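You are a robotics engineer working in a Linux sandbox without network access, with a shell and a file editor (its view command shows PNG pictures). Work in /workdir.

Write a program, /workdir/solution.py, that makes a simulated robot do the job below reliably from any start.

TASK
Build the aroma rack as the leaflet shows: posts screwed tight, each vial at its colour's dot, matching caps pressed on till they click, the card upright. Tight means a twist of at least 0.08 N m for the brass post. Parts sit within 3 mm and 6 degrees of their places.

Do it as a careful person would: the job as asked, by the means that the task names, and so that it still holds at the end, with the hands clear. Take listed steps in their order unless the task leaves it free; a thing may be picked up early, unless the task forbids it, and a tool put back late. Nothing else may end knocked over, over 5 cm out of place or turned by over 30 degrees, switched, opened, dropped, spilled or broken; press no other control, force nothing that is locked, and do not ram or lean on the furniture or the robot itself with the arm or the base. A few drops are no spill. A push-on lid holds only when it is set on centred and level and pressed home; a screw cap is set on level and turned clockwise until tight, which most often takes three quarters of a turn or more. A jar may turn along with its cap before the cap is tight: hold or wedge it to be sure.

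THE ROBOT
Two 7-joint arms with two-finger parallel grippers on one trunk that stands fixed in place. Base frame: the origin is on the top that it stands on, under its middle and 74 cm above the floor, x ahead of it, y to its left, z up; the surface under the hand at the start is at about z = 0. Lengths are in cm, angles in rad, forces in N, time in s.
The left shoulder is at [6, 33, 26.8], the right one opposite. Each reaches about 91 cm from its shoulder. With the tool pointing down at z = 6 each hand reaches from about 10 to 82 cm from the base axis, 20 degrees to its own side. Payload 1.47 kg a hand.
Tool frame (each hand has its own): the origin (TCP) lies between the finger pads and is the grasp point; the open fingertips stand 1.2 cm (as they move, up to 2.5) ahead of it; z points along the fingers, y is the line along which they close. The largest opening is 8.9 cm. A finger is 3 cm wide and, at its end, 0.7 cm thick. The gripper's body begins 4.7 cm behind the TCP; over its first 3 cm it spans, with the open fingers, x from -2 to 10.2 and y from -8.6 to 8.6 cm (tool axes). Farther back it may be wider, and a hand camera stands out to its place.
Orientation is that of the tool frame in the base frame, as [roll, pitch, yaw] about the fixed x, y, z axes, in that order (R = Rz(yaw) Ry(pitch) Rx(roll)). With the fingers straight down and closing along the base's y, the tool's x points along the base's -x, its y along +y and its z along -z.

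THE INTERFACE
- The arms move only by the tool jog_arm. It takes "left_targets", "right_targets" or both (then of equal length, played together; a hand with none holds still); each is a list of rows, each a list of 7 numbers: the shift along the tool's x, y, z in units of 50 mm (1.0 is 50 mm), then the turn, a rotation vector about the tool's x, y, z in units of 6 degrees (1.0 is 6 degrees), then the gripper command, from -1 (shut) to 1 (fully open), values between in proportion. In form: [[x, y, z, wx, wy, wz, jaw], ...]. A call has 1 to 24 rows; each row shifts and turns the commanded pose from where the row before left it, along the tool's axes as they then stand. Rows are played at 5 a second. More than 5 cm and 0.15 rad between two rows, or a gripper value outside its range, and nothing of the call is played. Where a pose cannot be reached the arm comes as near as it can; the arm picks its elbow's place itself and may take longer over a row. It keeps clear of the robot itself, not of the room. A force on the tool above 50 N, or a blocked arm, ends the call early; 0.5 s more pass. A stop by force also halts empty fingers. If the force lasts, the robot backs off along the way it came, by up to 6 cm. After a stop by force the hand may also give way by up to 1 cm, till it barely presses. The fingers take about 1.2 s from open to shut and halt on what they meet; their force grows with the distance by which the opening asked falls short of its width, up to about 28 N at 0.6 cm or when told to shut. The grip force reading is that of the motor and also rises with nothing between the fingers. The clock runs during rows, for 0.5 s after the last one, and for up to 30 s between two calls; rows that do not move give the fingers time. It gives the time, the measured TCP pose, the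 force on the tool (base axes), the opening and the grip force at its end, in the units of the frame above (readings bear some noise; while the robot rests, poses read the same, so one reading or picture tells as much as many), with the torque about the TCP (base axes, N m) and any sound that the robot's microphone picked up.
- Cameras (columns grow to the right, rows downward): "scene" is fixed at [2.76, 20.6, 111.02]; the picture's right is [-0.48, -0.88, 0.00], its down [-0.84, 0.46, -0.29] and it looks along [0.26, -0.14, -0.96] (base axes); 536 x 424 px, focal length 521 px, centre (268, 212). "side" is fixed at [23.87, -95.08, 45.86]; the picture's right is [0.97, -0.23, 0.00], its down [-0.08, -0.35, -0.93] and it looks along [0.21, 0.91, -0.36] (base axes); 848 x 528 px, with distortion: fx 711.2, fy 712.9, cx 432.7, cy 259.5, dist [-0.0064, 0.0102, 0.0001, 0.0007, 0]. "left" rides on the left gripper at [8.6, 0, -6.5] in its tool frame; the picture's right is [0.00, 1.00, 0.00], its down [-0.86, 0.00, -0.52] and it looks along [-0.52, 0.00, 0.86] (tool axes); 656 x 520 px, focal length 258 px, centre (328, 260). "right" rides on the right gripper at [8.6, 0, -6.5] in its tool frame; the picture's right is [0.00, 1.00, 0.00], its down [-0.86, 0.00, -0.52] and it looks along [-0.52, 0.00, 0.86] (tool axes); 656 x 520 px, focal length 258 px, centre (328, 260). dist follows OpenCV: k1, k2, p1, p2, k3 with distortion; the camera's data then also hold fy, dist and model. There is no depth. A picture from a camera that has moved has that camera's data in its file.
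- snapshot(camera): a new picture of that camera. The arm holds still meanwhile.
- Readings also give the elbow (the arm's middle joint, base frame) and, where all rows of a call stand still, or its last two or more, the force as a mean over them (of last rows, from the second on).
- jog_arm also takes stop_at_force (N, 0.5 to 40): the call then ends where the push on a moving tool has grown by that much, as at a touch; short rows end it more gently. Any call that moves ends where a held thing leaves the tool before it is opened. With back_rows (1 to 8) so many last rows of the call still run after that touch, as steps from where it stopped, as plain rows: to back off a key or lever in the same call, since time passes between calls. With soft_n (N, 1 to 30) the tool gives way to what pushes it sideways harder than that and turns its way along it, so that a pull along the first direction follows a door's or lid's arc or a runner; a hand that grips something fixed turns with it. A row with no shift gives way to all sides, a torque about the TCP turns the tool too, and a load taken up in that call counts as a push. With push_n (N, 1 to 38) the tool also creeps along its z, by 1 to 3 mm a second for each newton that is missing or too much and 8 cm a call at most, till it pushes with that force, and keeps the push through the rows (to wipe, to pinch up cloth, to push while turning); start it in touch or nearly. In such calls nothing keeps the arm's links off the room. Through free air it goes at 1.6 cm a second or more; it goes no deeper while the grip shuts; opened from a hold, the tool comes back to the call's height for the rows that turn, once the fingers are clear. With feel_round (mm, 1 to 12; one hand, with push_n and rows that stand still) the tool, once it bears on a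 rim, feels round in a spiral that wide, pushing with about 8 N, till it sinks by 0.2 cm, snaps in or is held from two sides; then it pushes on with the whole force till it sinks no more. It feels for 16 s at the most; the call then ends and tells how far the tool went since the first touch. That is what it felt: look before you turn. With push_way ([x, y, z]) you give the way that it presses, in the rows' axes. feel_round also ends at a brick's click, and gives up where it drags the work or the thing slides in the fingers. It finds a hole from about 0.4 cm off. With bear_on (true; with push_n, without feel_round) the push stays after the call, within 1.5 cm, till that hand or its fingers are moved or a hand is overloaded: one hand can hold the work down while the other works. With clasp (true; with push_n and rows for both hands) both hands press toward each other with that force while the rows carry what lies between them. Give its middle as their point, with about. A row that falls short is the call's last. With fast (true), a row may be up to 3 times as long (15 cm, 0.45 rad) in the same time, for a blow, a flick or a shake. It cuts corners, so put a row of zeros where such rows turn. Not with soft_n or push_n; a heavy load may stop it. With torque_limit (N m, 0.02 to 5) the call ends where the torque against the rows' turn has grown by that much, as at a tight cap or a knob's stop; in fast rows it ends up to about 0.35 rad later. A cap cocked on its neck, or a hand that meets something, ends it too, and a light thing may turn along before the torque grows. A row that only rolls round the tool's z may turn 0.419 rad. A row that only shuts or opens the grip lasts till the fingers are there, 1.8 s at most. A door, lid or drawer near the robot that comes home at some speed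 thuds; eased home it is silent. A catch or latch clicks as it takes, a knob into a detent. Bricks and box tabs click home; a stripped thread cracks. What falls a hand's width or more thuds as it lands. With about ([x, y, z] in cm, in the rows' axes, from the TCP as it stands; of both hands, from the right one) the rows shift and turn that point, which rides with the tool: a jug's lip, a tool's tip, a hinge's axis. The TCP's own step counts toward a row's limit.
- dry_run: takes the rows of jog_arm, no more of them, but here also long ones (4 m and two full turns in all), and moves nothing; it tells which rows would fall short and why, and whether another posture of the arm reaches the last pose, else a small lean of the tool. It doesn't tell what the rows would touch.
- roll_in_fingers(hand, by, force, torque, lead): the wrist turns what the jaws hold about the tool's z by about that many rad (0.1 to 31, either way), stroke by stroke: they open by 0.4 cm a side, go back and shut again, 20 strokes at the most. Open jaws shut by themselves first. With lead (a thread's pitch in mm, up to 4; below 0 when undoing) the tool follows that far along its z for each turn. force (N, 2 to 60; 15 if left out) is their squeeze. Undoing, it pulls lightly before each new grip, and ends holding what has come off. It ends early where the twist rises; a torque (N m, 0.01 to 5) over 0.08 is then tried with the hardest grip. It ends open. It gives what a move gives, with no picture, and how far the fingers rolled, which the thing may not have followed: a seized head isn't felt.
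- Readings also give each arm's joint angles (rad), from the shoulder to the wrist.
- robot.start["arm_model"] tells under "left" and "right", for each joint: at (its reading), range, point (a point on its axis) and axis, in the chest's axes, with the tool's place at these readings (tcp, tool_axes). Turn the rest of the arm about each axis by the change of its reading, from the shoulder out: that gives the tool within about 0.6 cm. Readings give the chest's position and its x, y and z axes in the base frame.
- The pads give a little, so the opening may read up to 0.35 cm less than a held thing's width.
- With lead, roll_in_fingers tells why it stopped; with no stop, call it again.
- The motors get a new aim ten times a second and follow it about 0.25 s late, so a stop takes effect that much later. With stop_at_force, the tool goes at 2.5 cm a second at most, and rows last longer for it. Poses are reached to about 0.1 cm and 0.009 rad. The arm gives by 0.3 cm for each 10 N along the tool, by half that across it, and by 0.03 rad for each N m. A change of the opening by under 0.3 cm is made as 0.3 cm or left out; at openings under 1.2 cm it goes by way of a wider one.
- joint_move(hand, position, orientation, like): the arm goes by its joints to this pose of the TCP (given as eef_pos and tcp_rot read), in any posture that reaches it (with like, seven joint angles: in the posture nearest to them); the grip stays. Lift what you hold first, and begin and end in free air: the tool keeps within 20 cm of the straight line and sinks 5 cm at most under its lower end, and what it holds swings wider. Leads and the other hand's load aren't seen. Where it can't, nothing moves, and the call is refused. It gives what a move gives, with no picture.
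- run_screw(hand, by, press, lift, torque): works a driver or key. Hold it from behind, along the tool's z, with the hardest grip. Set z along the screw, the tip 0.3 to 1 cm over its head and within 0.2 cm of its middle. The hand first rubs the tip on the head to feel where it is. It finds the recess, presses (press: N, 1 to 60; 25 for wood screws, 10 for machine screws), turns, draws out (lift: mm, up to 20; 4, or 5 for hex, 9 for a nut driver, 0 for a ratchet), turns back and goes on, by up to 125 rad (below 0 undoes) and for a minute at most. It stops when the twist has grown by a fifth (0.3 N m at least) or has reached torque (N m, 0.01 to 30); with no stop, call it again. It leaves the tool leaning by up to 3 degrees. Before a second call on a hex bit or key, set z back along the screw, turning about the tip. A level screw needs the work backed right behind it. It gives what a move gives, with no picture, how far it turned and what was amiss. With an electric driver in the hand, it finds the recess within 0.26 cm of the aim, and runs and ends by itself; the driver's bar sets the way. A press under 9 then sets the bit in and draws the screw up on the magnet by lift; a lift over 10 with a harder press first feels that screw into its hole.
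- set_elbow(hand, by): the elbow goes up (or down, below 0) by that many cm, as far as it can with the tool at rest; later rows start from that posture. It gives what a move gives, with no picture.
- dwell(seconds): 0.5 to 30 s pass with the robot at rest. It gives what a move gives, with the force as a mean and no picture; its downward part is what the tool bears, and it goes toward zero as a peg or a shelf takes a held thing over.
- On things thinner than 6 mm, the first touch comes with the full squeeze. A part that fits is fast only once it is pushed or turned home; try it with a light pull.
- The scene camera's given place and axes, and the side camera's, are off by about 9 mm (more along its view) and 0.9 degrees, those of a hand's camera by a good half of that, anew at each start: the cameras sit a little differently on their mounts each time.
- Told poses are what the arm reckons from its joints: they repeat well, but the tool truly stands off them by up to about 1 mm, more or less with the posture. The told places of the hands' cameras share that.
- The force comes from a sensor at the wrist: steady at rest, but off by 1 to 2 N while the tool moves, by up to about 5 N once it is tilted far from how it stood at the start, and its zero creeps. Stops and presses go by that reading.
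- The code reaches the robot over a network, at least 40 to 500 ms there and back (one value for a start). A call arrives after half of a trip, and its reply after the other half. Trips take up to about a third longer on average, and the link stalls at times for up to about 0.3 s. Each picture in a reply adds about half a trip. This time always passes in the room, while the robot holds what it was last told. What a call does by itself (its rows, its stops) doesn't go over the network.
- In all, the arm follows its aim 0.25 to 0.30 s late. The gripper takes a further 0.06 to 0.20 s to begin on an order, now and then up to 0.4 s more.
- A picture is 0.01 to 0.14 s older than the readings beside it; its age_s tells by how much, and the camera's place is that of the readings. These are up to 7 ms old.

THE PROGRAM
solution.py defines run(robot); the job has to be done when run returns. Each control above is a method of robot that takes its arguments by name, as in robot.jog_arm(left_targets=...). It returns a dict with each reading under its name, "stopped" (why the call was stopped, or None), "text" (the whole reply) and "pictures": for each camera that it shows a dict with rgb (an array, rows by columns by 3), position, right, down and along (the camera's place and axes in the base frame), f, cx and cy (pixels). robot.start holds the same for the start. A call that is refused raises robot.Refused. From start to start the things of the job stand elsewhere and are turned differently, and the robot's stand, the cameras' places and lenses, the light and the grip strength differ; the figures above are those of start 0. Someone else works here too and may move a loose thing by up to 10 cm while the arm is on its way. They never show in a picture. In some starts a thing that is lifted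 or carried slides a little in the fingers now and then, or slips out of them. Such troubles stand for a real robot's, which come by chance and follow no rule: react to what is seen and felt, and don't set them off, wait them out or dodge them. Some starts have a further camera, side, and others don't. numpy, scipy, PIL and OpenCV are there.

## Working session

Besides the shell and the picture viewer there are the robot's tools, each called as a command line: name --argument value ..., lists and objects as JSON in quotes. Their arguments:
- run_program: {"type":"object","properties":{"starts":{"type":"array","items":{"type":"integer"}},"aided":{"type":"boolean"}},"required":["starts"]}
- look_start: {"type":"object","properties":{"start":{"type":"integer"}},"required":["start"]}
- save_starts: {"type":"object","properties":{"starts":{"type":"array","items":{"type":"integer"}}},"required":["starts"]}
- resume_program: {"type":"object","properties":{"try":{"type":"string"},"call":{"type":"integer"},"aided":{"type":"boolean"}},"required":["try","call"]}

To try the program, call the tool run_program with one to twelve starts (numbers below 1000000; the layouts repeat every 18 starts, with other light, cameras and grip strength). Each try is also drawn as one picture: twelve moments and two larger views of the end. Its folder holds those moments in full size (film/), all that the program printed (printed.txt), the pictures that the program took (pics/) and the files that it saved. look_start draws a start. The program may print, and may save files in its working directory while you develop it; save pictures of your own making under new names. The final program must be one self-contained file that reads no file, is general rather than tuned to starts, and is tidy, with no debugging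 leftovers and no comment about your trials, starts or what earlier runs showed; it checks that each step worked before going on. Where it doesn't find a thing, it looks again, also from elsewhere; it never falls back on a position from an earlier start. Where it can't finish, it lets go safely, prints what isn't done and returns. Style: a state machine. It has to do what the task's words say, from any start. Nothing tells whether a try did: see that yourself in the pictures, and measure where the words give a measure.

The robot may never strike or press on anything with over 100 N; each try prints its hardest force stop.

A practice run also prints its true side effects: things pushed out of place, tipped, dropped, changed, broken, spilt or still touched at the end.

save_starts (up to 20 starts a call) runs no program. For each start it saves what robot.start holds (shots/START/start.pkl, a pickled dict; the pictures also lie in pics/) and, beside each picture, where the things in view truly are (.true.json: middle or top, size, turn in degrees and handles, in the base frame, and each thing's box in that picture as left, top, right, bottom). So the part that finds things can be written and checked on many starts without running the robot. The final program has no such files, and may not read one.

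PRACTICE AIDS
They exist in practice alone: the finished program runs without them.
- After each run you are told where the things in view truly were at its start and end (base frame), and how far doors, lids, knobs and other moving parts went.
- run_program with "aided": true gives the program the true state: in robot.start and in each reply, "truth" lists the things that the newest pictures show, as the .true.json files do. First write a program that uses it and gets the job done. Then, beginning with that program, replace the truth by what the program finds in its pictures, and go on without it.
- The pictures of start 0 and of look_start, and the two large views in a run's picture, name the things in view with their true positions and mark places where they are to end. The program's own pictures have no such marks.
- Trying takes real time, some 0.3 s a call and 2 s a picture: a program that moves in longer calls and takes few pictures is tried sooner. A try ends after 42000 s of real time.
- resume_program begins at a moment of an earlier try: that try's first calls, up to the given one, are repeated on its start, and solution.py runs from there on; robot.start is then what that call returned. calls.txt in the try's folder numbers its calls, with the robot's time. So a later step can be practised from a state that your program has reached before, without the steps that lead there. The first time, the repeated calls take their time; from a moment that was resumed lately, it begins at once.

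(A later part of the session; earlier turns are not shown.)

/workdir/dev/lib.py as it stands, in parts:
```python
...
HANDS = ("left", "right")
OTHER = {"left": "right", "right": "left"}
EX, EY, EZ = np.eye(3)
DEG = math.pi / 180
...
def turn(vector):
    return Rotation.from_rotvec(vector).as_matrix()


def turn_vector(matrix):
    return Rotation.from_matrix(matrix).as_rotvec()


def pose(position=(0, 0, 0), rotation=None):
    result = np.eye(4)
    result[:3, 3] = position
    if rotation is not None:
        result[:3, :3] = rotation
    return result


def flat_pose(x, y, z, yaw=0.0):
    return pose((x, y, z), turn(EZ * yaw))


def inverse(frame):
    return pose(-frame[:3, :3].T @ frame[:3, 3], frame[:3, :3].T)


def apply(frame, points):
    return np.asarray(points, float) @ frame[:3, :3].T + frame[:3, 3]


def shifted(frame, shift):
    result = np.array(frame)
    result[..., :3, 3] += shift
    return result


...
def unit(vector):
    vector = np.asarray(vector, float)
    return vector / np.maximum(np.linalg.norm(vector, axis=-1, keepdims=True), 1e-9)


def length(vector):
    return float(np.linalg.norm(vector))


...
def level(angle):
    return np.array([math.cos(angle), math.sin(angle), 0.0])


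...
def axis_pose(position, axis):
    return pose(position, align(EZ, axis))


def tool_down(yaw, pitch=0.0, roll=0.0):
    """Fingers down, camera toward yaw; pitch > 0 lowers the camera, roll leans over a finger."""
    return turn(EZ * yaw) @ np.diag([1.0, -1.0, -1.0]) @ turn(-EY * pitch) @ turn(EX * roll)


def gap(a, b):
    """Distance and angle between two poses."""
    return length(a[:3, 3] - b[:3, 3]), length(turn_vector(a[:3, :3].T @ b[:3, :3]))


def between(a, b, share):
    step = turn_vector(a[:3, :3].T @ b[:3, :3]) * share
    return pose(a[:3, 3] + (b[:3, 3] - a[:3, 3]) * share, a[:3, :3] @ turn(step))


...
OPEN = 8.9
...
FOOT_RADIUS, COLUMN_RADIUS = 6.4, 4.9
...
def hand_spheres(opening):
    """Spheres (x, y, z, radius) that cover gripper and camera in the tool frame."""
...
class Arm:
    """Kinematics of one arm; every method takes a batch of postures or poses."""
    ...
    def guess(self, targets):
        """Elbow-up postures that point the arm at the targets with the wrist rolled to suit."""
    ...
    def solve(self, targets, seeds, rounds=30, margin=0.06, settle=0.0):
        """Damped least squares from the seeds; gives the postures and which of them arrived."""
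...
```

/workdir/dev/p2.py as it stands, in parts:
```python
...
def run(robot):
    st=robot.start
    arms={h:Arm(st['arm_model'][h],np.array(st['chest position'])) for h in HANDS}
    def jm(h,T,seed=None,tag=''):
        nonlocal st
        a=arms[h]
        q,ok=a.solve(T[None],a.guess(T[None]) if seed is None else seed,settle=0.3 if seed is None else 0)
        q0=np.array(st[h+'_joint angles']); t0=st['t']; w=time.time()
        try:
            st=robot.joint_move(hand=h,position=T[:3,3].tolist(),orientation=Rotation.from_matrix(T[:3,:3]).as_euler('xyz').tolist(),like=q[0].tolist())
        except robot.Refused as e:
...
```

```bash
cd /workdir; cat > src/c_world.py <<'EOF'

# ---------------------------------------------------------------------------------------------
# The kit, the work board and the room
# ---------------------------------------------------------------------------------------------
# A part's frame has its origin in the middle of its foot and z up; x runs along the base (toward
# the card slot), the rail and the card.

BOARD = np.array([32.0, 80.0, 0.9])
BOARD_TOP = BOARD[2]
BOARD_CUPS = [(-2.5, 25), (-5.5, 32), (4.5, 25), (-12.5, 32), (1.5, 32)]
BOARD_RINGS = [(-10.4, 25), (-10.4, -25)]
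BOARD_CARD_STAND = (9.5, -28)
CUP_RADIUS, CUP_HEIGHT, RING_RADIUS, RING_HEIGHT = 1.7, 2.2, 1.45, 1.0

BASE = np.array([38.0, 7.8, 2.2])
RAIL = np.array([28.0, 4.0, 0.9])
CARD = np.array([7.0, 0.3, 9.0])
HOLES = 4.4 * np.arange(-2, 3)
HOLE_RADIUS, PIN_HOLE_RADIUS, PIN_HOLE_X = 1.3, 0.45, 12.6
ROW_X, ROW_Y, DOT_Y = -4.0, 0.2, -2.9
DOT_RADIUS, DOT_RIM_RADIUS, POCKET_DEPTH = 0.68, 0.87, 1.4
STUD_RADIUS, STUD_HEIGHT = 0.3, 1.0
SLOT_X, HOLDER, SLOT = 14.4, np.array([8.0, 1.2, 1.2]), np.array([7.2, 0.45])
POST_RADIUS, POST_SHOULDER, PIN_RADIUS, POST_LENGTH = 0.8, 4.2, 0.35, 5.6
VIAL_RADIUS, VIAL_SHOULDER, STOPPER_RADIUS, VIAL_LENGTH = 1.2, 8.5, 1.0, 9.7
CAP_RADIUS, CAP_HEIGHT = 1.35, 1.85
COLOURS = ("red", "yellow", "green", "purple", "black")
ROUND = {"post": (POST_RADIUS, POST_SHOULDER), "vial": (VIAL_RADIUS, VIAL_SHOULDER),
         "cap": (CAP_RADIUS, CAP_HEIGHT)}


class Solid:
    """A box, or a cylinder about its z, given by its middle's pose and its half sizes."""

    def __init__(self, frame, half, is_round=False):
        self.frame, self.half, self.is_round = frame, np.array(half, float), is_round
        self.extent = np.abs(frame[:3, :3]) @ self.half

    def moved(self, frame):
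        return Solid(frame @ self.frame, self.half, self.is_round)

    def distance(self, points):
        local = (points - self.frame[:3, 3]) @ self.frame[:3, :3]
        if self.is_round:
            beyond = np.stack([np.hypot(local[..., 0], local[..., 1]), np.abs(local[..., 2])], -1)
            beyond -= self.half[1:]
        else:
            beyond = np.abs(local) - self.half
        return np.linalg.norm(np.maximum(beyond, 0), axis=-1) + np.minimum(beyond.max(-1), 0)


def box(size, x=0.0, y=0.0, z=0.0):
    return Solid(pose((x, y, z + size[2] / 2)), np.array(size) / 2)


def cylinder(radius, height, x=0.0, y=0.0, z=0.0):
    return Solid(pose((x, y, z + height / 2)), (radius, radius, height / 2), True)


def clearance(solids, spheres, limit=6.0):
    """The least gap between the solids and each set of spheres, at most the limit."""
    points, radii = spheres[..., :3].reshape(-1, 3), spheres[..., 3].ravel()
    gaps = np.full(len(points), limit)
    pad = radii + limit
    low, high = points.min(0) - pad.max(), points.max(0) + pad.max()
    for solid in solids:
        middle = solid.frame[:3, 3]
        if (middle + solid.extent < low).any() or (middle - solid.extent > high).any():
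            continue
        near = np.flatnonzero(points[:, 2] - pad < middle[2] + solid.extent[2])
        for axis in (1, 0):
            near = near[np.abs(points[near, axis] - middle[axis]) < pad[near] + solid.extent[axis]]
        gaps[near] = np.minimum(gaps[near], solid.distance(points[near]) - radii[near])
    return gaps.reshape(spheres.shape[:-1]).min(-1)


def place_spheres(frames, spheres):
    """The spheres as they stand in each of the frames."""
    centres = np.swapaxes(frames[..., :3, :3] @ spheres[:, :3].T, -1, -2) + frames[..., None, :3, 3]
    return np.concatenate([centres, np.broadcast_to(spheres[:, 3:], centres.shape[:-1] + (1,))], -1)


def sphere_grid(xs, ys, zs, radius):
    return np.array([point + (radius,) for point in itertools.product(xs, ys, zs)], float)


SHAPES = {
    "base": [box(BASE), box(HOLDER, SLOT_X, ROW_Y, BASE[2])] + [
        cylinder(STUD_RADIUS, STUD_HEIGHT, ROW_X + x, ROW_Y, BASE[2]) for x in (-PIN_HOLE_X, PIN_HOLE_X)],
    "rail": [box(RAIL)],
    "card": [box(CARD)],
    "post": [cylinder(POST_RADIUS, POST_SHOULDER), cylinder(PIN_RADIUS, POST_LENGTH)],
    "vial": [cylinder(VIAL_RADIUS, VIAL_LENGTH)],
    "cap": [cylinder(CAP_RADIUS, CAP_HEIGHT)]}
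COVERS = {
    "base": sphere_grid(np.linspace(-18.5, 18.5, 32), (-3.4, 0, 3.4), (0.6, 1.6), 0.6),
    "rail": sphere_grid(np.linspace(-13.6, 13.6, 30), (-1.55, 1.55), (0.45,), 0.45),
    "card": sphere_grid(np.linspace(-3.3, 3.3, 7), (0,), np.linspace(0.2, 8.8, 6), 0.2),
    "post": sphere_grid((0,), (0,), np.linspace(0.8, 4.8, 6), POST_RADIUS),
    "vial": sphere_grid((0,), (0,), np.linspace(1.2, 8.5, 8), VIAL_RADIUS),
    "cap": np.array([tuple(0.45 * level(a))[:2] + (0.92, 0.92) for a in np.arange(6) * 60 * DEG])}
MAST = [cylinder(5.2, 5.5), cylinder(4.2, 10), box((20, 6.4, 3.8), -2.5, 0, 9.4),
        Solid(axis_pose((-8.4, 0, 40), (-13.8, 0, 56)), (2.5, 2.5, 30), True),
        box((24, 22, 40), -12, 0, 68)]


class Part:
    """One part of the kit; pose is None while its place is unknown."""

    def __init__(self, kind, colour=None, number=None):
        self.kind, self.colour, self.pose = kind, colour, None
        self.name = " ".join(str(word) for word in (colour, kind, number) if word)
        self.seat = None
        self.done = False

    def solids(self):
        return [] if self.pose is None else [solid.moved(self.pose) for solid in SHAPES[self.kind]]


class World:
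    """What is known about the places of the parts, the board and the room around it."""

    def __init__(self):
        self.board = None
        self.base, self.rail, self.card = Part("base"), Part("rail"), Part("card")
        self.posts = [Part("post", number=number) for number in (1, 2)]
        self.vials = [Part("vial", colour) for colour in COLOURS]
        self.caps = [Part("cap", colour) for colour in COLOURS]
        self.parts = [self.base, *self.posts, self.rail, *self.vials, *self.caps, self.card]
        self.dots = None

    def set_base(self, frame):
        """Places the base and every part that is seated on it."""
        self.base.pose = frame
        for part in self.parts:
            if part.seat is not None:
                part.pose = frame @ part.seat

    def on_board(self, points, inset=0.0):
        local = apply(inverse(self.board), points)
        return (np.abs(local[..., :2]) < BOARD[:2] / 2 - inset).all(-1)

    def floor(self, points):
        """The height of what bears a thing at these places: the board or the table."""
        return np.where(self.on_board(points), BOARD_TOP, 0.0)

    def ground(self):
        table = [box((400, 400, 20), z=-20)]
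        return table + ([box((44, 100, 12), 32, -3)] if self.board is None else [box(BOARD).moved(self.board)])

    def holders(self):
        if self.board is None:
            return []
        solids = [cylinder(CUP_RADIUS, CUP_HEIGHT, x, y, BOARD_TOP) for x, y in BOARD_CUPS]
        solids += [cylinder(RING_RADIUS, RING_HEIGHT, x, y, BOARD_TOP) for x, y in BOARD_RINGS]
        solids.append(box((1.6, 6.0, 1.3), *BOARD_CARD_STAND, BOARD_TOP))
        return [solid.moved(self.board) for solid in solids]

    def room(self):
        """Walls, sill and leaflet around the board; drawn in close while the board is unseen."""
        if self.board is None:
            return [box((200, 20, 200), 0, 59), box((40, 300, 40), 72), box((20, 300, 200), 76)]
        slope = turn(EY * math.atan2(14.6, 26.5))
        leaflet = Solid(pose(np.array([24.7, -38.5, 13.25]) + slope @ (4, 0, 0), slope), (4.2, 22, 15.6))
        solids = [box((200, 20, 200), 0, 72), box((20, 300, 200), 49), box((12, 150, 6), 39, -49, 30),
                  leaflet, box((16, 44, 12), 32, -38.5)]
        return [solid.moved(self.board) for solid in solids]

    def things(self, without=()):
        return self.holders() + [s for part in self.parts if part not in without for s in part.solids()]

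EOF
cat > src/d_plan.py <<'EOF'

# ---------------------------------------------------------------------------------------------
# Planning
# ---------------------------------------------------------------------------------------------

PARKED = np.array([1.6, 0.0, -1.6, 0.9, 0.0, 1.5, 0.0])
POSTURE_STYLES = ((0, 0, 0), (0.9, -0.8, 0), (-0.9, 0.8, 0), (0, 0, 1.3), (0, 0, -1.3))


class Trouble(Exception):
    """A step did not go as planned; the state machine decides what to do about it."""


class Planner:
    """Finds postures and ways that keep an arm, its hand and its load clear of everything."""

    def __init__(self, start, world):
        chest = np.array(start["chest position"], float)
        self.arms = {hand: Arm(start["arm_model"][hand], chest) for hand in HANDS}
        self.world = world
        self.frame = list(MAST)
        for arm in self.arms.values():
            x, y, _ = arm.foot
            self.frame += [cylinder(FOOT_RADIUS, 1.3, x, y), cylinder(COLUMN_RADIUS, 20, x, y),
                           box((6, 6.4, 5), x - 6.8, y, 1.2)]
        self.random = np.random.default_rng(0)

    def hand_gaps(self, tools, opening, without=()):
        """The hand's gaps to the ground and to everything else that stands still."""
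        spheres = place_spheres(tools, hand_spheres(opening))
        others = np.minimum(clearance(self.world.things(without), spheres, 2.0),
                            clearance(self.frame + self.world.room(), spheres, 3.0) - 1.0)
        return clearance(self.world.ground(), spheres, 2.0), others

    def arm_gap(self, hand, postures, opening, other=PARKED):
        """What is left of the margins between the arm and the robot, the room and the things."""
        arm, other_arm = self.arms[hand], self.arms[OTHER[hand]]
        links = arm.spheres(postures)
        gripper = hand_spheres(opening)
        gripper = np.vstack([gripper[gripper[:, 3] > 0.6], (0, 0, 1, 1.8)])
        far = np.concatenate([links[:, arm.link_of >= 5], place_spheres(arm.tool(postures), gripper)], 1)
        moving = np.concatenate([links[:, (arm.link_of > 1) & (arm.link_of < 5)], far], 1)
        opposite = np.vstack([other_arm.spheres(other[None])[0],
                              apply(other_arm.tool(other[None])[0], [(3, 0, -5)]).ravel().tolist() + [10]])

        def least(a, b):
            apart = np.linalg.norm(a[:, :, None, :3] - b[:, None, :, :3], axis=-1)
            return (apart - a[:, :, None, 3] - b[:, None, :, 3]).min((1, 2))

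        return np.min([
            clearance(self.world.room(), moving) - 1.5,
            clearance(self.world.ground() + self.world.things(), links[:, arm.link_of >= 3]) - 1.5,
            clearance(self.frame, far) - 1.0, clearance(MAST, moving) - 1.5,
            least(far, links[:, arm.link_of <= 2]) - 1.0, least(moving, opposite[None]) - 1.5], 0)

    def postures(self, hand, ways, opening):
        """Follows each way (a row of tool poses) with the arm: the first posture and its cost."""
        arm = self.arms[hand]
        best, costs = np.zeros((len(ways), 7)), np.full(len(ways), np.inf)
        for style in POSTURE_STYLES:
            todo = np.flatnonzero(costs > 1.0)
            if not len(todo):
                break
            seeds = arm.guess(ways[todo, 0])
            seeds[:, [0, 2, 4]] += style
            first, good = arm.solve(ways[todo, 0], seeds, 24, 0.14, 0.0 if any(style) else 0.3)
            chain = [first]
            for step in range(1, ways.shape[1]):
                posture, arrived = arm.solve(ways[todo, step], chain[-1], 8, 0.03)
                good &= arrived & (np.abs(posture - chain[-1]).max(1) < 0.6)
                chain.append(posture)
            if not good.any():
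                continue
            todo, chain = todo[good], np.stack(chain, 1)[good]
            free = self.arm_gap(hand, chain.reshape(-1, 7), opening).reshape(len(todo), -1).min(1)
            slack = np.minimum(chain - arm.low, arm.high - chain).min(1)
            cost = (3 * np.maximum(0, 0.25 - slack).sum(1) + 2 * np.maximum(0, 0.6 - slack[:, 6])
                    + 0.3 * np.abs(chain[:, 0, 2]) + 0.15 * np.abs(chain[:, 0, 4])
                    + 2 * np.maximum(0, 0.25 - np.abs(chain[:, :, 5]).min(1)) + 0.3 * np.maximum(0, 3 - free))
            cost[free < 0] = np.inf
            better = cost < costs[todo]
            best[todo[better]], costs[todo[better]] = chain[better, 0], cost[better]
        return best, costs

    def travel_gap(self, hand, postures, opening, load, other):
        """What is left of the wider margins that hold while the arm travels."""
        spheres, without = hand_spheres(opening), ()
        if load is not None:
            part, in_hand = load
            spheres, without = np.vstack([spheres, place_spheres(in_hand, COVERS[part.kind])]), (part,)
        spheres = place_spheres(self.arms[hand].tool(postures), spheres)
        solids = self.world.ground() + self.world.things(without) + self.frame + self.world.room()
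        return np.minimum(clearance(solids, spheres, 3.0) - 2.5,
                          self.arm_gap(hand, postures, opening, other) - 1.5)

    def route(self, hand, start, goal, opening, load=None, other=PARKED):
        """Postures to pass on straight joint moves from start to goal."""
        arm = self.arms[hand]
        nodes = [start, goal]
        gaps = list(np.minimum(self.travel_gap(hand, np.array(nodes), opening, load, other), 0))
        checked = {}

        def is_free(a, b):
            if (a, b) not in checked:
                shares = np.linspace(0, 1, 3 + int(np.abs(nodes[b] - nodes[a]).max() / 0.04))
                line = nodes[a] + shares[:, None] * (nodes[b] - nodes[a])
                needed = min(gaps[a], gaps[b]) - 0.15
                checked[a, b] = all(self.travel_gap(hand, part, opening, load, other).min() > needed
                                    for part in (line[::6], line))
            return checked[a, b]

        def span(a, b):
            return np.abs((nodes[a] - nodes[b]) * (1, 1, 1, 1, 0.7, 0.7, 0.4)).max() + 0.5

        if is_free(0, 1):
            return self.split(hand, nodes)
        ends = np.array(nodes)
        for attempt in range(5):
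            if attempt == 0:
                tools = np.array([shifted(tool, shift) for tool in arm.tool(ends) for shift in (
                    6 * EZ, 14 * EZ, 12 * EZ + 10 * EX, 10 * unit(tool[:3, 3] - arm.foot) + 5 * EZ)])
                extra = arm.solve(tools, np.repeat(ends, 4, 0), 10, 0.15)[0]
            else:
                shares = self.random.random((14, 1))
                extra = start + shares * (goal - start) + self.random.normal(0, 0.2 * attempt, (14, 7))
                extra[:, 3] -= 0.15 * attempt
                extra = np.clip(extra, arm.low + 0.2, arm.high - 0.2)
            for posture, free in zip(extra, self.travel_gap(hand, extra, opening, load, other)):
                if free > (min(gaps[:2]) if attempt == 0 else 0) - 0.05:
                    nodes.append(posture)
                    gaps.append(min(free, 0))
            between_ends = range(2, len(nodes))
            chains = [(0, *via, 1) for count in (1, 2) for via in itertools.permutations(between_ends, count)]
            for chain in sorted(chains, key=lambda c: sum(map(span, c, c[1:]))):
                legs = sorted(zip(chain, chain[1:]), key=lambda leg: min(leg))
                if all(checked.get(leg, True) for leg in legs) and all(is_free(*leg) for leg in legs):
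                    return self.split(hand, [nodes[index] for index in chain])
        raise Trouble(f"the {hand} arm has no free way")

    def split(self, hand, postures):
        """Halves each leg until the tool keeps close to a straight line on it."""
        result = []
        for a, b in zip(postures, postures[1:]):
            shares = np.linspace(0, 1, 13)[:, None]
            places = self.arms[hand].tool(a + shares * (b - a))[:, :3, 3]
            off_line = np.linalg.norm(places - places[0] - shares * (places[-1] - places[0]), axis=1).max()
            sinking = min(places[0, 2], places[-1, 2]) - places[:, 2].min()
            result += self.split(hand, [a, (a + b) / 2, b]) if off_line > 12 or sinking > 3 else [b]
        return result

EOF
cat > src/e_body.py <<'EOF'

# ---------------------------------------------------------------------------------------------
# Moving
# ---------------------------------------------------------------------------------------------

ROW_SHIFT, ROW_TURN, ROW_TIME, CALL_ROWS = 5.0, 6 * DEG, 0.2, 24


class Body:
    """The robot's controls in terms of poses, with its readings and what each hand holds."""

    def __init__(self, robot, planner):
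        self.robot, self.planner = robot, planner
        self.reading = robot.start
        self.aim = {hand: self.tool(hand) for hand in HANDS}
        self.jaw = {hand: OPEN for hand in HANDS}
        self.load = {hand: None for hand in HANDS}
        self.heard = ""

    def tool(self, hand):
        rotation = Rotation.from_euler("xyz", self.reading[hand + "_tcp_rot"]).as_matrix()
        return pose(self.reading[hand + "_eef_pos"], rotation)

    def posture(self, hand):
        return np.array(self.reading[hand + "_joint angles"], float)

    def opening(self, hand):
        return self.reading[hand + "_gripper_width"]

    def force(self, hand):
        return np.array(self.reading.get(hand + "_mean force", self.reading[hand + "_contact_force"]), float)

    def call(self, control, **arguments):
        try:
            self.reading = getattr(self.robot, control)(**arguments)
        except self.robot.Refused as refusal:
            raise Trouble(f"{control} was refused: {refusal}") from None
        self.heard += self.reading["text"]
        return self.reading

    def rest(self, seconds=0.5):
        self.call("dwell", seconds=seconds)

    def take_aim(self, hand):
        """Takes the measured pose for the commanded one; right for a hand that nothing pushes."""
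        self.aim[hand] = self.tool(hand)

    def row(self, hand, start, end):
        step = inverse(start) @ end
        jaw = float(np.clip(2 * self.jaw[hand] / OPEN - 1, -1, 1))
        return [*(step[:3, 3] / ROW_SHIFT).tolist(), *(turn_vector(step[:3, :3]) / ROW_TURN).tolist(), jaw]

    def still_rows(self, hand, count):
        return [self.row(hand, np.eye(4), np.eye(4))] * count

    def move(self, hand, *targets, speed=12.0, settle=1, **options):
        """Straight lines through the targets; tells whether they were all played."""
        poses = [self.aim[hand]]
        for target in targets:
            start = poses[-1]
            distance, angle = gap(start, target)
            count = max(1, math.ceil(distance / (speed * ROW_TIME)), math.ceil(angle / min(0.14, speed / 60)))
            poses += [between(start, target, (step + 1) / count) for step in range(count)]
        rows = [self.row(hand, a, b) for a, b in zip(poses, poses[1:])] + self.still_rows(hand, settle)
        for first in range(0, len(rows), CALL_ROWS):
            reply = self.call("jog_arm", **{hand + "_targets": rows[first:first + CALL_ROWS]}, **options)
            if reply["stopped"] or "out of reach" in reply["text"]:
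                self.take_aim(hand)
                return False
        self.aim[hand] = poses[-1]
        return True

    def go(self, hand, *targets, **options):
        """A move through free air, which has to arrive."""
        if not self.move(hand, *targets, **options):
            raise Trouble(f"the {hand} hand was stopped: {self.reading['stopped'] or 'out of reach'}")
        distance, angle = gap(self.tool(hand), self.aim[hand])
        if distance > 0.25 or angle > 0.02:
            self.take_aim(hand)

    def settle_on(self, hand, target, point=(0, 0, 0), within=0.035):
        """Corrects the tool until a point that rides with it is where the target pose puts it."""
        for _ in range(3):
            error = apply(target, point) - apply(self.tool(hand), point)
            if length(error) < within:
                break
            self.move(hand, shifted(self.aim[hand], error))

    def can_move(self, hand, *targets):
        """Asks the robot whether it would reach these poses, one after the other."""
        poses = [self.aim[hand], *targets]
        rows = [self.row(hand, a, b) for a, b in zip(poses, poses[1:])]
        return "fall short" not in self.robot.dry_run(**{hand + "_targets": rows})["text"]

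    def set_jaw(self, hand, opening):
        self.jaw[hand] = opening
        self.call("jog_arm", **{hand + "_targets": self.still_rows(hand, 2)})
        return self.opening(hand)

    def travel(self, hand, goal, target=None):
        """Brings the arm into the goal posture by joint moves, the other arm being out of the way."""
        arm = self.planner.arms[hand]
        opening = max(self.opening(hand), 1.0)
        route = self.planner.route(hand, self.posture(hand), goal, opening, self.load[hand],
                                   self.posture(OTHER[hand]))
        for posture in route:
            tool = target if target is not None and posture is route[-1] else arm.tool(posture[None])[0]
            angles = Rotation.from_matrix(tool[:3, :3]).as_euler("xyz")
            reply = self.call("joint_move", hand=hand, position=tool[:3, 3].tolist(),
                              orientation=angles.tolist(), like=posture.tolist())
            self.aim[hand] = tool
            if reply["stopped"] or gap(self.tool(hand), tool)[0] > 0.5:
                self.take_aim(hand)
                raise Trouble(f"the {hand} arm was stopped: {reply['stopped']}")

    def is_parked(self, hand):
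        return self.tool(hand)[2, 3] > 55

    def park(self, hand):
        if not self.is_parked(hand):
            self.travel(hand, PARKED)

    def reach(self, hand, target, posture):
        """Parks the other arm and brings the tool to the target in the given posture."""
        self.park(OTHER[hand])
        self.travel(hand, posture, target)

EOF
cat src/[a-y]_*.py > dev/lib.py; cat > dev/t4.py <<'EOF'
import sys,pickle,time; sys.path.insert(0,'/workdir/dev')
from lib import *
d=pickle.load(open(f'shots/0/start.pkl','rb'))
w=World(); pl=Planner(d,w)
for h in HANDS: print(pl.arms[h].tool(PARKED[None])[0].round(2))
w.board=flat_pose(34.1,7.8,0,-1*DEG)
ql=np.array([-0.12,-0.47,0,1.5,0,2.12,-0.12])
for q in ([1.46,0.29,0,1.9,0,0.95,1.46],[1.57,0.62,0,1.7,-0.28,0.97,2.24],[1.45,0.23,0,1.99,0,0.92,1.45],[0.3,-0.56,0,2.87,0,1.36,0],[1.55,1.24,-0.69,2.54,0.33,-1.6,0.8]):
    print(pl.arm_gap('right',np.array([q]),8.9,ql),pl.arm_gap('right',np.array([q]),8.9))
for s in range(18):
    d=pickle.load(open(f'shots/{s}/start.pkl','rb'))
    w=World(); pl=Planner(d,w); t=time.time()
    q={h:np.array(d[h+'_joint angles']) for h in HANDS}
    r=pl.route('left',q['left'],PARKED,8.9,None,q['right'])
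    T=pose((25,-20,28),tool_down(0,15*DEG))
    g,c=pl.postures('right',T[None,None],8.9)
    r2=pl.route('right',q['right'],g[0],8.9)
    print(s,len(r),len(r2),c,g.round(2),round(time.time()-t,2))
EOF
python3 dev/t4.py
```

```text
[[ 0.74  0.    0.68 55.54]
 [ 0.   -1.    0.   33.  ]
 [ 0.68 -0.   -0.74 70.41]
 [ 0.    0.    0.    1.  ]]
[[  0.74  -0.     0.68  55.54]
 [ -0.    -1.     0.   -32.99]
 [  0.68  -0.    -0.74  70.4 ]
 [  0.     0.     0.     1.  ]]
[-5.1325685] [0.4575865]
[-8.46868237] [-3.59093463]
[-3.8576452] [1.98693374]
[4.5] [4.5]
[-1.24626608] [-1.24626608]
0 1 1 [0.01829048] [[ 0.48 -0.67 -0.    2.44  0.12  1.6   0.46]] 0.03
1 1 1 [0.01828659] [[ 0.48 -0.67 -0.    2.44  0.12  1.6   0.46]] 0.03
2 1 1 [0.01832592] [[ 0.48 -0.67 -0.    2.44  0.12  1.6   0.46]] 0.03
3 1 1 [0.01830626] [[ 0.48 -0.67 -0.    2.44  0.12  1.6   0.46]] 0.03
4 2 1 [0.01831252] [[ 0.48 -0.67 -0.    2.44  0.12  1.6   0.46]] 0.04
5 2 1 [0.01830487] [[ 0.48 -0.67 -0.    2.45  0.12  1.6   0.46]] 0.03
6 2 1 [0.0183082] [[ 0.48 -0.67 -0.    2.44  0.12  1.6   0.46]] 0.04
7 2 1 [0.01830425] [[ 0.48 -0.67 -0.    2.44  0.12  1.6   0.46]] 0.04
8 1 1 [0.01831023] [[ 0.48 -0.67 -0.    2.45  0.12  1.6   0.46]] 0.03
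9 1 1 [0.01829718] [[ 0.48 -0.67 -0.    2.44  0.12  1.6   0.46]] 0.03
10 2 1 [0.01831296] [[ 0.48 -0.67 -0.    2.45  0.12  1.6   0.46]] 0.07
11 1 1 [0.0183011] [[ 0.48 -0.67 -0.    2.45  0.12  1.6   0.46]] 0.03
12 2 1 [0.01830451] [[ 0.48 -0.67 -0.    2.44  0.12  1.6   0.46]] 0.05
13 2 1 [0.01828403] [[ 0.48 -0.67 -0.    2.44  0.12  1.6   0.46]] 0.05
14 1 1 [0.01828688] [[ 0.48 -0.67 -0.    2.45  0.12  1.6   0.46]] 0.03Traceback (most recent call last):
  File "/workdir/dev/t4.py", line 14, in <module>
    r=pl.route('left',q['left'],PARKED,8.9,None,q['right'])
  File "/workdir/dev/lib.py", line 547, in route
    raise Trouble(f"the {hand} arm has no free way")
lib.Trouble: the left arm has no free way
```

```bash
cd /workdir && ls -la . src dev runs && cat src/a_head.py src/b_arm.py
```

```text
.:
total 52
drwxr-xr-x  9 agent agent  4096 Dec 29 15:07 .
drwxr-xr-x 22 root  root   4096 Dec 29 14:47 ..
drwxr-xr-x  3 agent agent  4096 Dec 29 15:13 dev
drwxr-xr-x  2 agent agent  4096 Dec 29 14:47 pics
drwxr-xr-x  5 agent agent  4096 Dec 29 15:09 runs
drwxr-xr-x 20 agent agent  4096 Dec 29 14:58 shots
-rw-r--r--  1 agent agent 12713 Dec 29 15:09 solution.py
drwxr-xr-x  2 agent agent  4096 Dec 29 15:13 src
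drwxr-xr-x  3 agent agent  4096 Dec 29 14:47 start0
drwxr-xr-x  2 agent agent  4096 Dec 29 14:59 v

dev:
total 76
drwxr-xr-x 3 agent agent  4096 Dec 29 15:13 .
drwxr-xr-x 9 agent agent  4096 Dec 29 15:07 ..
drwxr-xr-x 2 agent agent  4096 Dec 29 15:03 __pycache__
-rwxr-xr-x 1 agent agent   160 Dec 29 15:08 build.sh
-rw-r--r-- 1 agent agent 31991 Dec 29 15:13 lib.py
-rw-r--r-- 1 agent agent  2547 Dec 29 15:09 p2.py
-rw-r--r-- 1 agent agent  2027 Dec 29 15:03 probe.py
-rw-r--r-- 1 agent agent   581 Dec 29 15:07 t1.py
-rw-r--r-- 1 agent agent   989 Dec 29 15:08 t2.py
-rw-r--r-- 1 agent agent  2098 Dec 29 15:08 t3.py
-rw-r--r-- 1 agent agent   994 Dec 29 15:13 t4.py
-rw-r--r-- 1 agent agent  1553 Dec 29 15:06 viz.py

runs:
total 20
drwxr-xr-x 5 agent agent 4096 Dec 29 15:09 .
drwxr-xr-x 9 agent agent 4096 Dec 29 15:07 ..
drwxr-xr-x 4 agent agent 4096 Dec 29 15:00 002_start0
drwxr-xr-x 4 agent agent 4096 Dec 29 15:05 003_start0
drwxr-xr-x 4 agent agent 4096 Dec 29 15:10 004_start0

src:
total 48
drwxr-xr-x 2 agent agent 4096 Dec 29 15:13 .
drwxr-xr-x 9 agent agent 4096 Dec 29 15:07 ..
-rw-r--r-- 1 agent agent 2891 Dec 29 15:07 a_head.py
-rw-r--r-- 1 agent agent 7275 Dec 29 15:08 b_arm.py
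-rw-r--r-- 1 agent agent 7864 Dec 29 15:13 c_world.py
-rw-r--r-- 1 agent agent 8221 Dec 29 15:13 d_plan.py
-rw-r--r-- 1 agent agent 5740 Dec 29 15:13 e_body.py
"""Builds the aroma rack: base, posts, rail, vials, caps and card, in the leaflet's order.

Lengths are in cm, angles in rad, forces in N.  A pose is a 4 x 4 matrix in the base frame.
"""
import itertools
import math

import cv2
import numpy as np
from scipy.optimize import linear_sum_assignment
from scipy.spatial.transform import Rotation

HANDS = ("left", "right")
OTHER = {"left": "right", "right": "left"}
EX, EY, EZ = np.eye(3)
DEG = math.pi / 180


# ---------------------------------------------------------------------------------------------
# Geometry
# ---------------------------------------------------------------------------------------------

def turn(vector):
    return Rotation.from_rotvec(vector).as_matrix()


def turn_vector(matrix):
    return Rotation.from_matrix(matrix).as_rotvec()


def pose(position=(0, 0, 0), rotation=None):
    result = np.eye(4)
    result[:3, 3] = position
    if rotation is not None:
        result[:3, :3] = rotation
    return result


def flat_pose(x, y, z, yaw=0.0):
    return pose((x, y, z), turn(EZ * yaw))


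def inverse(frame):
    return pose(-frame[:3, :3].T @ frame[:3, 3], frame[:3, :3].T)


def apply(frame, points):
    return np.asarray(points, float) @ frame[:3, :3].T + frame[:3, 3]


def shifted(frame, shift):
    result = np.array(frame)
    result[..., :3, 3] += shift
    return result


def twist(step):
    """The pose of a small step given as shift and rotation vector."""
    return pose(step[:3], turn(step[3:]))


def unit(vector):
    vector = np.asarray(vector, float)
    return vector / np.maximum(np.linalg.norm(vector, axis=-1, keepdims=True), 1e-9)


def length(vector):
    return float(np.linalg.norm(vector))


def wrap(angle):
    return (angle + math.pi) % (2 * math.pi) - math.pi


def heading(vector):
    return math.atan2(vector[1], vector[0])


def level(angle):
    return np.array([math.cos(angle), math.sin(angle), 0.0])


def angle_between(a, b):
    return math.acos(np.clip(unit(a) @ unit(b), -1, 1))


def align(a, b):
    """The shortest rotation that takes direction a to direction b."""
    axis = np.cross(a, b)
    if length(axis) < 1e-9:
        axis = np.cross(a, EX if abs(unit(a)[0]) < 0.9 else EY)
    return turn(unit(axis) * angle_between(a, b))


def axis_pose(position, axis):
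    return pose(position, align(EZ, axis))


def tool_down(yaw, pitch=0.0, roll=0.0):
    """Fingers down, camera toward yaw; pitch > 0 lowers the camera, roll leans over a finger."""
    return turn(EZ * yaw) @ np.diag([1.0, -1.0, -1.0]) @ turn(-EY * pitch) @ turn(EX * roll)


def gap(a, b):
    """Distance and angle between two poses."""
    return length(a[:3, 3] - b[:3, 3]), length(turn_vector(a[:3, :3].T @ b[:3, :3]))


def between(a, b, share):
    step = turn_vector(a[:3, :3].T @ b[:3, :3]) * share
    return pose(a[:3, 3] + (b[:3, 3] - a[:3, 3]) * share, a[:3, :3] @ turn(step))


# ---------------------------------------------------------------------------------------------
# The robot's body: kinematics and covering spheres
# ---------------------------------------------------------------------------------------------

OPEN = 8.9
# Spheres of the right arm's links with all joints at zero, from its foot: link, x, y, z, radius.
# The left arm is its mirror image.
LINK_SPHERES = np.array([
    (1, 0, 0.5, 20, 4.9), (1, 0, 1.0, 26.8, 5.4), (2, 0, 5.0, 26.8, 5.2),
    (2, 0, 9.3, 26.3, 5.2), (2, 0, 9.3, 32.5, 4.8), (2, 0, 9.0, 38.5, 5.0), (2, 0, 4.5, 38.5, 4.9),
    (2, 0, 0, 39, 4.9), (2, 0, 0, 45, 4.7), (3, 1.5, -0.5, 50.5, 4.8), (3, 5.25, 0, 56.1, 5.0),
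    (4, 5.25, -4.5, 56.1, 4.8), (4, 5.25, -9, 56.1, 4.8), (4, 1.5, -9, 61, 4.5),
    (4, -2.5, -8.5, 66, 4.6), (4, -2.5, -4.5, 66.5, 4.5), (4, -2.5, 0, 67, 4.6),
    (4, -2.5, 0, 72.5, 4.3), (5, -2.5, -0.5, 77.5, 4.4), (5, -2.5, -5, 81.5, 3.6),
    (5, -2.5, -8.5, 85.5, 3.4), (5, -2.5, -8.5, 90.3, 4.2), (6, -2.5, -4, 90.3, 4.2),
    (6, -2.5, 0.5, 90.3, 4.3), (6, -6.5, 0, 89.5, 4.2), (6, -10.1, 0, 88.5, 4.4),
    (6, -10.1, 0, 94, 4.2), (6, -10.1, 0, 97.5, 4.2)], float)
FOOT_RADIUS, COLUMN_RADIUS = 6.4, 4.9


def reach_of_tips(opening):
    """How far the fingertips stand ahead of the TCP: they swing on 5.5 cm links."""
    return math.sqrt(5.5 ** 2 - (opening / 2 - 0.89) ** 2) - 3.01


def hand_spheres(opening):
    """Spheres (x, y, z, radius) that cover gripper and camera in the tool frame."""
    tip, pad = reach_of_tips(opening), opening / 2
    finger = [(x, pad + 0.32, tip - back, 0.33) for x in np.linspace(-1.2, 1.2, 5)
              for back in (0.33, 0.8, 1.3)]
    finger += [(x, pad + y, tip - 0.05, 0.05) for x in (-1.45, 1.45) for y in (0.05, 0.6)]
    finger += [(x, pad + 1.1, tip - 1.65, 0.15) for x in (-1.4, -0.5, 0.5, 1.4)]
    finger += [(x, pad + 0.62, tip - back, 0.65) for x in (-0.95, 0, 0.95) for back in (2.1, 3, 3.9)]
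    finger += [(0, pad + 1.3, tip - 5.2, 1.4), (0, pad + 2.9, tip - 6.3, 1.2),
               (0, pad + 3.9, tip - 7.2, 1.1)]
    spheres = finger + [(x, -y, z, r) for x, y, z, r in finger]
    spheres += [(x, y, -6.1, 1.5) for x in (-1.2, 1.2) for y in (-3.7, -1.25, 1.25, 3.7)]
    spheres += [(0, y, z, 3.7) for y in (-1.7, 1.7) for z in (-9.5, -13)]
    spheres += [(8.8, y, -6.9, 1.9) for y in (-0.6, 0.6)] + [(6.6, 0, -8.4, 1.0), (4.6, 0, -9.8, 1.0)]
    return np.array(spheres)


class Arm:
    """Kinematics of one arm; every method takes a batch of postures or poses."""

    def __init__(self, model, chest):
        self.zero = np.array(model["at"], float)
        self.low, self.high = np.array(model["range"], float).T
        self.point = np.array(model["point"], float) + chest
        self.axis = unit(model["axis"])
        axes = Rotation.from_matrix(np.array(model["tool_axes"], float).T).as_matrix()
        self.tcp = pose(np.array(model["tcp"], float) + chest, axes)
        self.cross = np.array([np.cross(axis, -np.eye(3)) for axis in self.axis])
        links = self.links(np.zeros((1, 7)))[0]
        self.point = np.array([apply(f, p) for f, p in zip(links, self.point)])
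        self.axis = np.array([f[:3, :3] @ a for f, a in zip(links, self.axis)])
        self.cross = np.array([np.cross(axis, -np.eye(3)) for axis in self.axis])
        self.tcp, self.zero = links[7] @ self.tcp, np.zeros(7)
        self.foot = self.point[0] * (1, 1, 0)
        self.sense = float(np.sign(self.axis[0, 2]))
        self.link_of = LINK_SPHERES[:, 0].astype(int)
        self.centres = LINK_SPHERES[:, 1:4] * (1, self.sense, 1) + self.foot

    def links(self, postures):
        """How each link has moved from the zero posture, the fixed foot first."""
        angles = (np.asarray(postures, float) - self.zero)[..., None, None]
        turns = np.eye(3) + np.sin(angles) * self.cross + (1 - np.cos(angles)) * (self.cross @ self.cross)
        steps = np.zeros(turns.shape[:2] + (4, 4))
        steps[..., :3, :3], steps[..., 3, 3] = turns, 1
        steps[..., :3, 3] = self.point - (turns @ self.point[:, :, None])[..., 0]
        frames = [np.broadcast_to(np.eye(4), steps[:, 0].shape)]
        for joint in range(7):
            frames.append(frames[-1] @ steps[:, joint])
        return np.stack(frames, 1)

    def tool(self, postures):
        return self.links(postures)[:, 7] @ self.tcp

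    def spheres(self, postures):
        """The links' spheres (x, y, z, radius) in the base frame."""
        frames = self.links(postures)[:, self.link_of]
        centres = (frames[..., :3, :3] @ self.centres[:, :, None])[..., 0] + frames[..., :3, 3]
        radii = np.broadcast_to(LINK_SPHERES[:, 4:], centres.shape[:2] + (1,))
        return np.concatenate([centres, radii], -1)

    def guess(self, targets):
        """Elbow-up postures that point the arm at the targets with the wrist rolled to suit."""
        wrists = targets[:, :3, 3] - 22 * targets[:, :3, 2] - self.foot
        bearing = np.arctan2(wrists[:, 1], wrists[:, 0])
        postures = np.tile([0, -0.2, 0, 2.2, 0, 1.1, 0], (len(targets), 1))
        postures[:, 0] = bearing * self.sense
        upright = self.tool(postures)
        step = np.swapaxes(upright[:, :3, :3], 1, 2) @ targets[:, :3, :3]
        roll = np.arctan2(step[:, 1, 0] - step[:, 0, 1], step[:, 0, 0] + step[:, 1, 1])
        postures[:, 6] = roll * np.sign(self.axis[6] @ self.tcp[:3, 2])
        return np.clip(postures, self.low + 0.1, self.high - 0.1)

    def solve(self, targets, seeds, rounds=30, margin=0.06, settle=0.0):
        """Damped least squares from the seeds; gives the postures and which of them arrived."""
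        postures = np.array(np.broadcast_to(seeds, (len(targets), 7)), float)
        low, high = self.low + margin, self.high - margin
        for count in range(rounds + 1):
            frames = self.links(postures)
            tools = frames[:, 7] @ self.tcp
            spin = Rotation.from_matrix(targets[:, :3, :3] @ np.swapaxes(tools[:, :3, :3], 1, 2))
            error = np.hstack([(targets[:, :3, 3] - tools[:, :3, 3]) / 30, spin.as_rotvec()])
            size = np.linalg.norm(error, axis=1)
            if count == rounds or (size.max() < 2e-4 and not settle):
                return postures, size < 3e-3
            axes = (frames[:, :7, :3, :3] @ self.axis[:, :, None])[..., 0]
            points = (frames[:, :7, :3, :3] @ self.point[:, :, None])[..., 0] + frames[:, :7, :3, 3]
            levers = np.cross(axes, tools[:, None, :3, 3] - points) / 30
            jacobian = np.concatenate([levers, axes], -1)
            push = (jacobian @ error[:, :, None])[..., 0]
            jacobian *= ~(((postures <= low) & (push < 0)) | ((postures >= high) & (push > 0)))[..., None]
            normal = np.swapaxes(jacobian, 1, 2) @ jacobian
            normal += (1e-4 + 0.05 * size ** 2)[:, None, None] * np.eye(6)
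            drift = np.zeros_like(postures)
            if count < rounds - 5:
                drift[:, 2] = -settle * postures[:, 2]
            error -= (drift[:, None] @ jacobian)[:, 0]
            step = drift + (jacobian @ np.linalg.solve(normal, error[:, :, None]))[..., 0]
            step /= np.maximum(1, np.abs(step).max(1, keepdims=True) / 0.5)
            postures = np.clip(postures + step, low, high)
```

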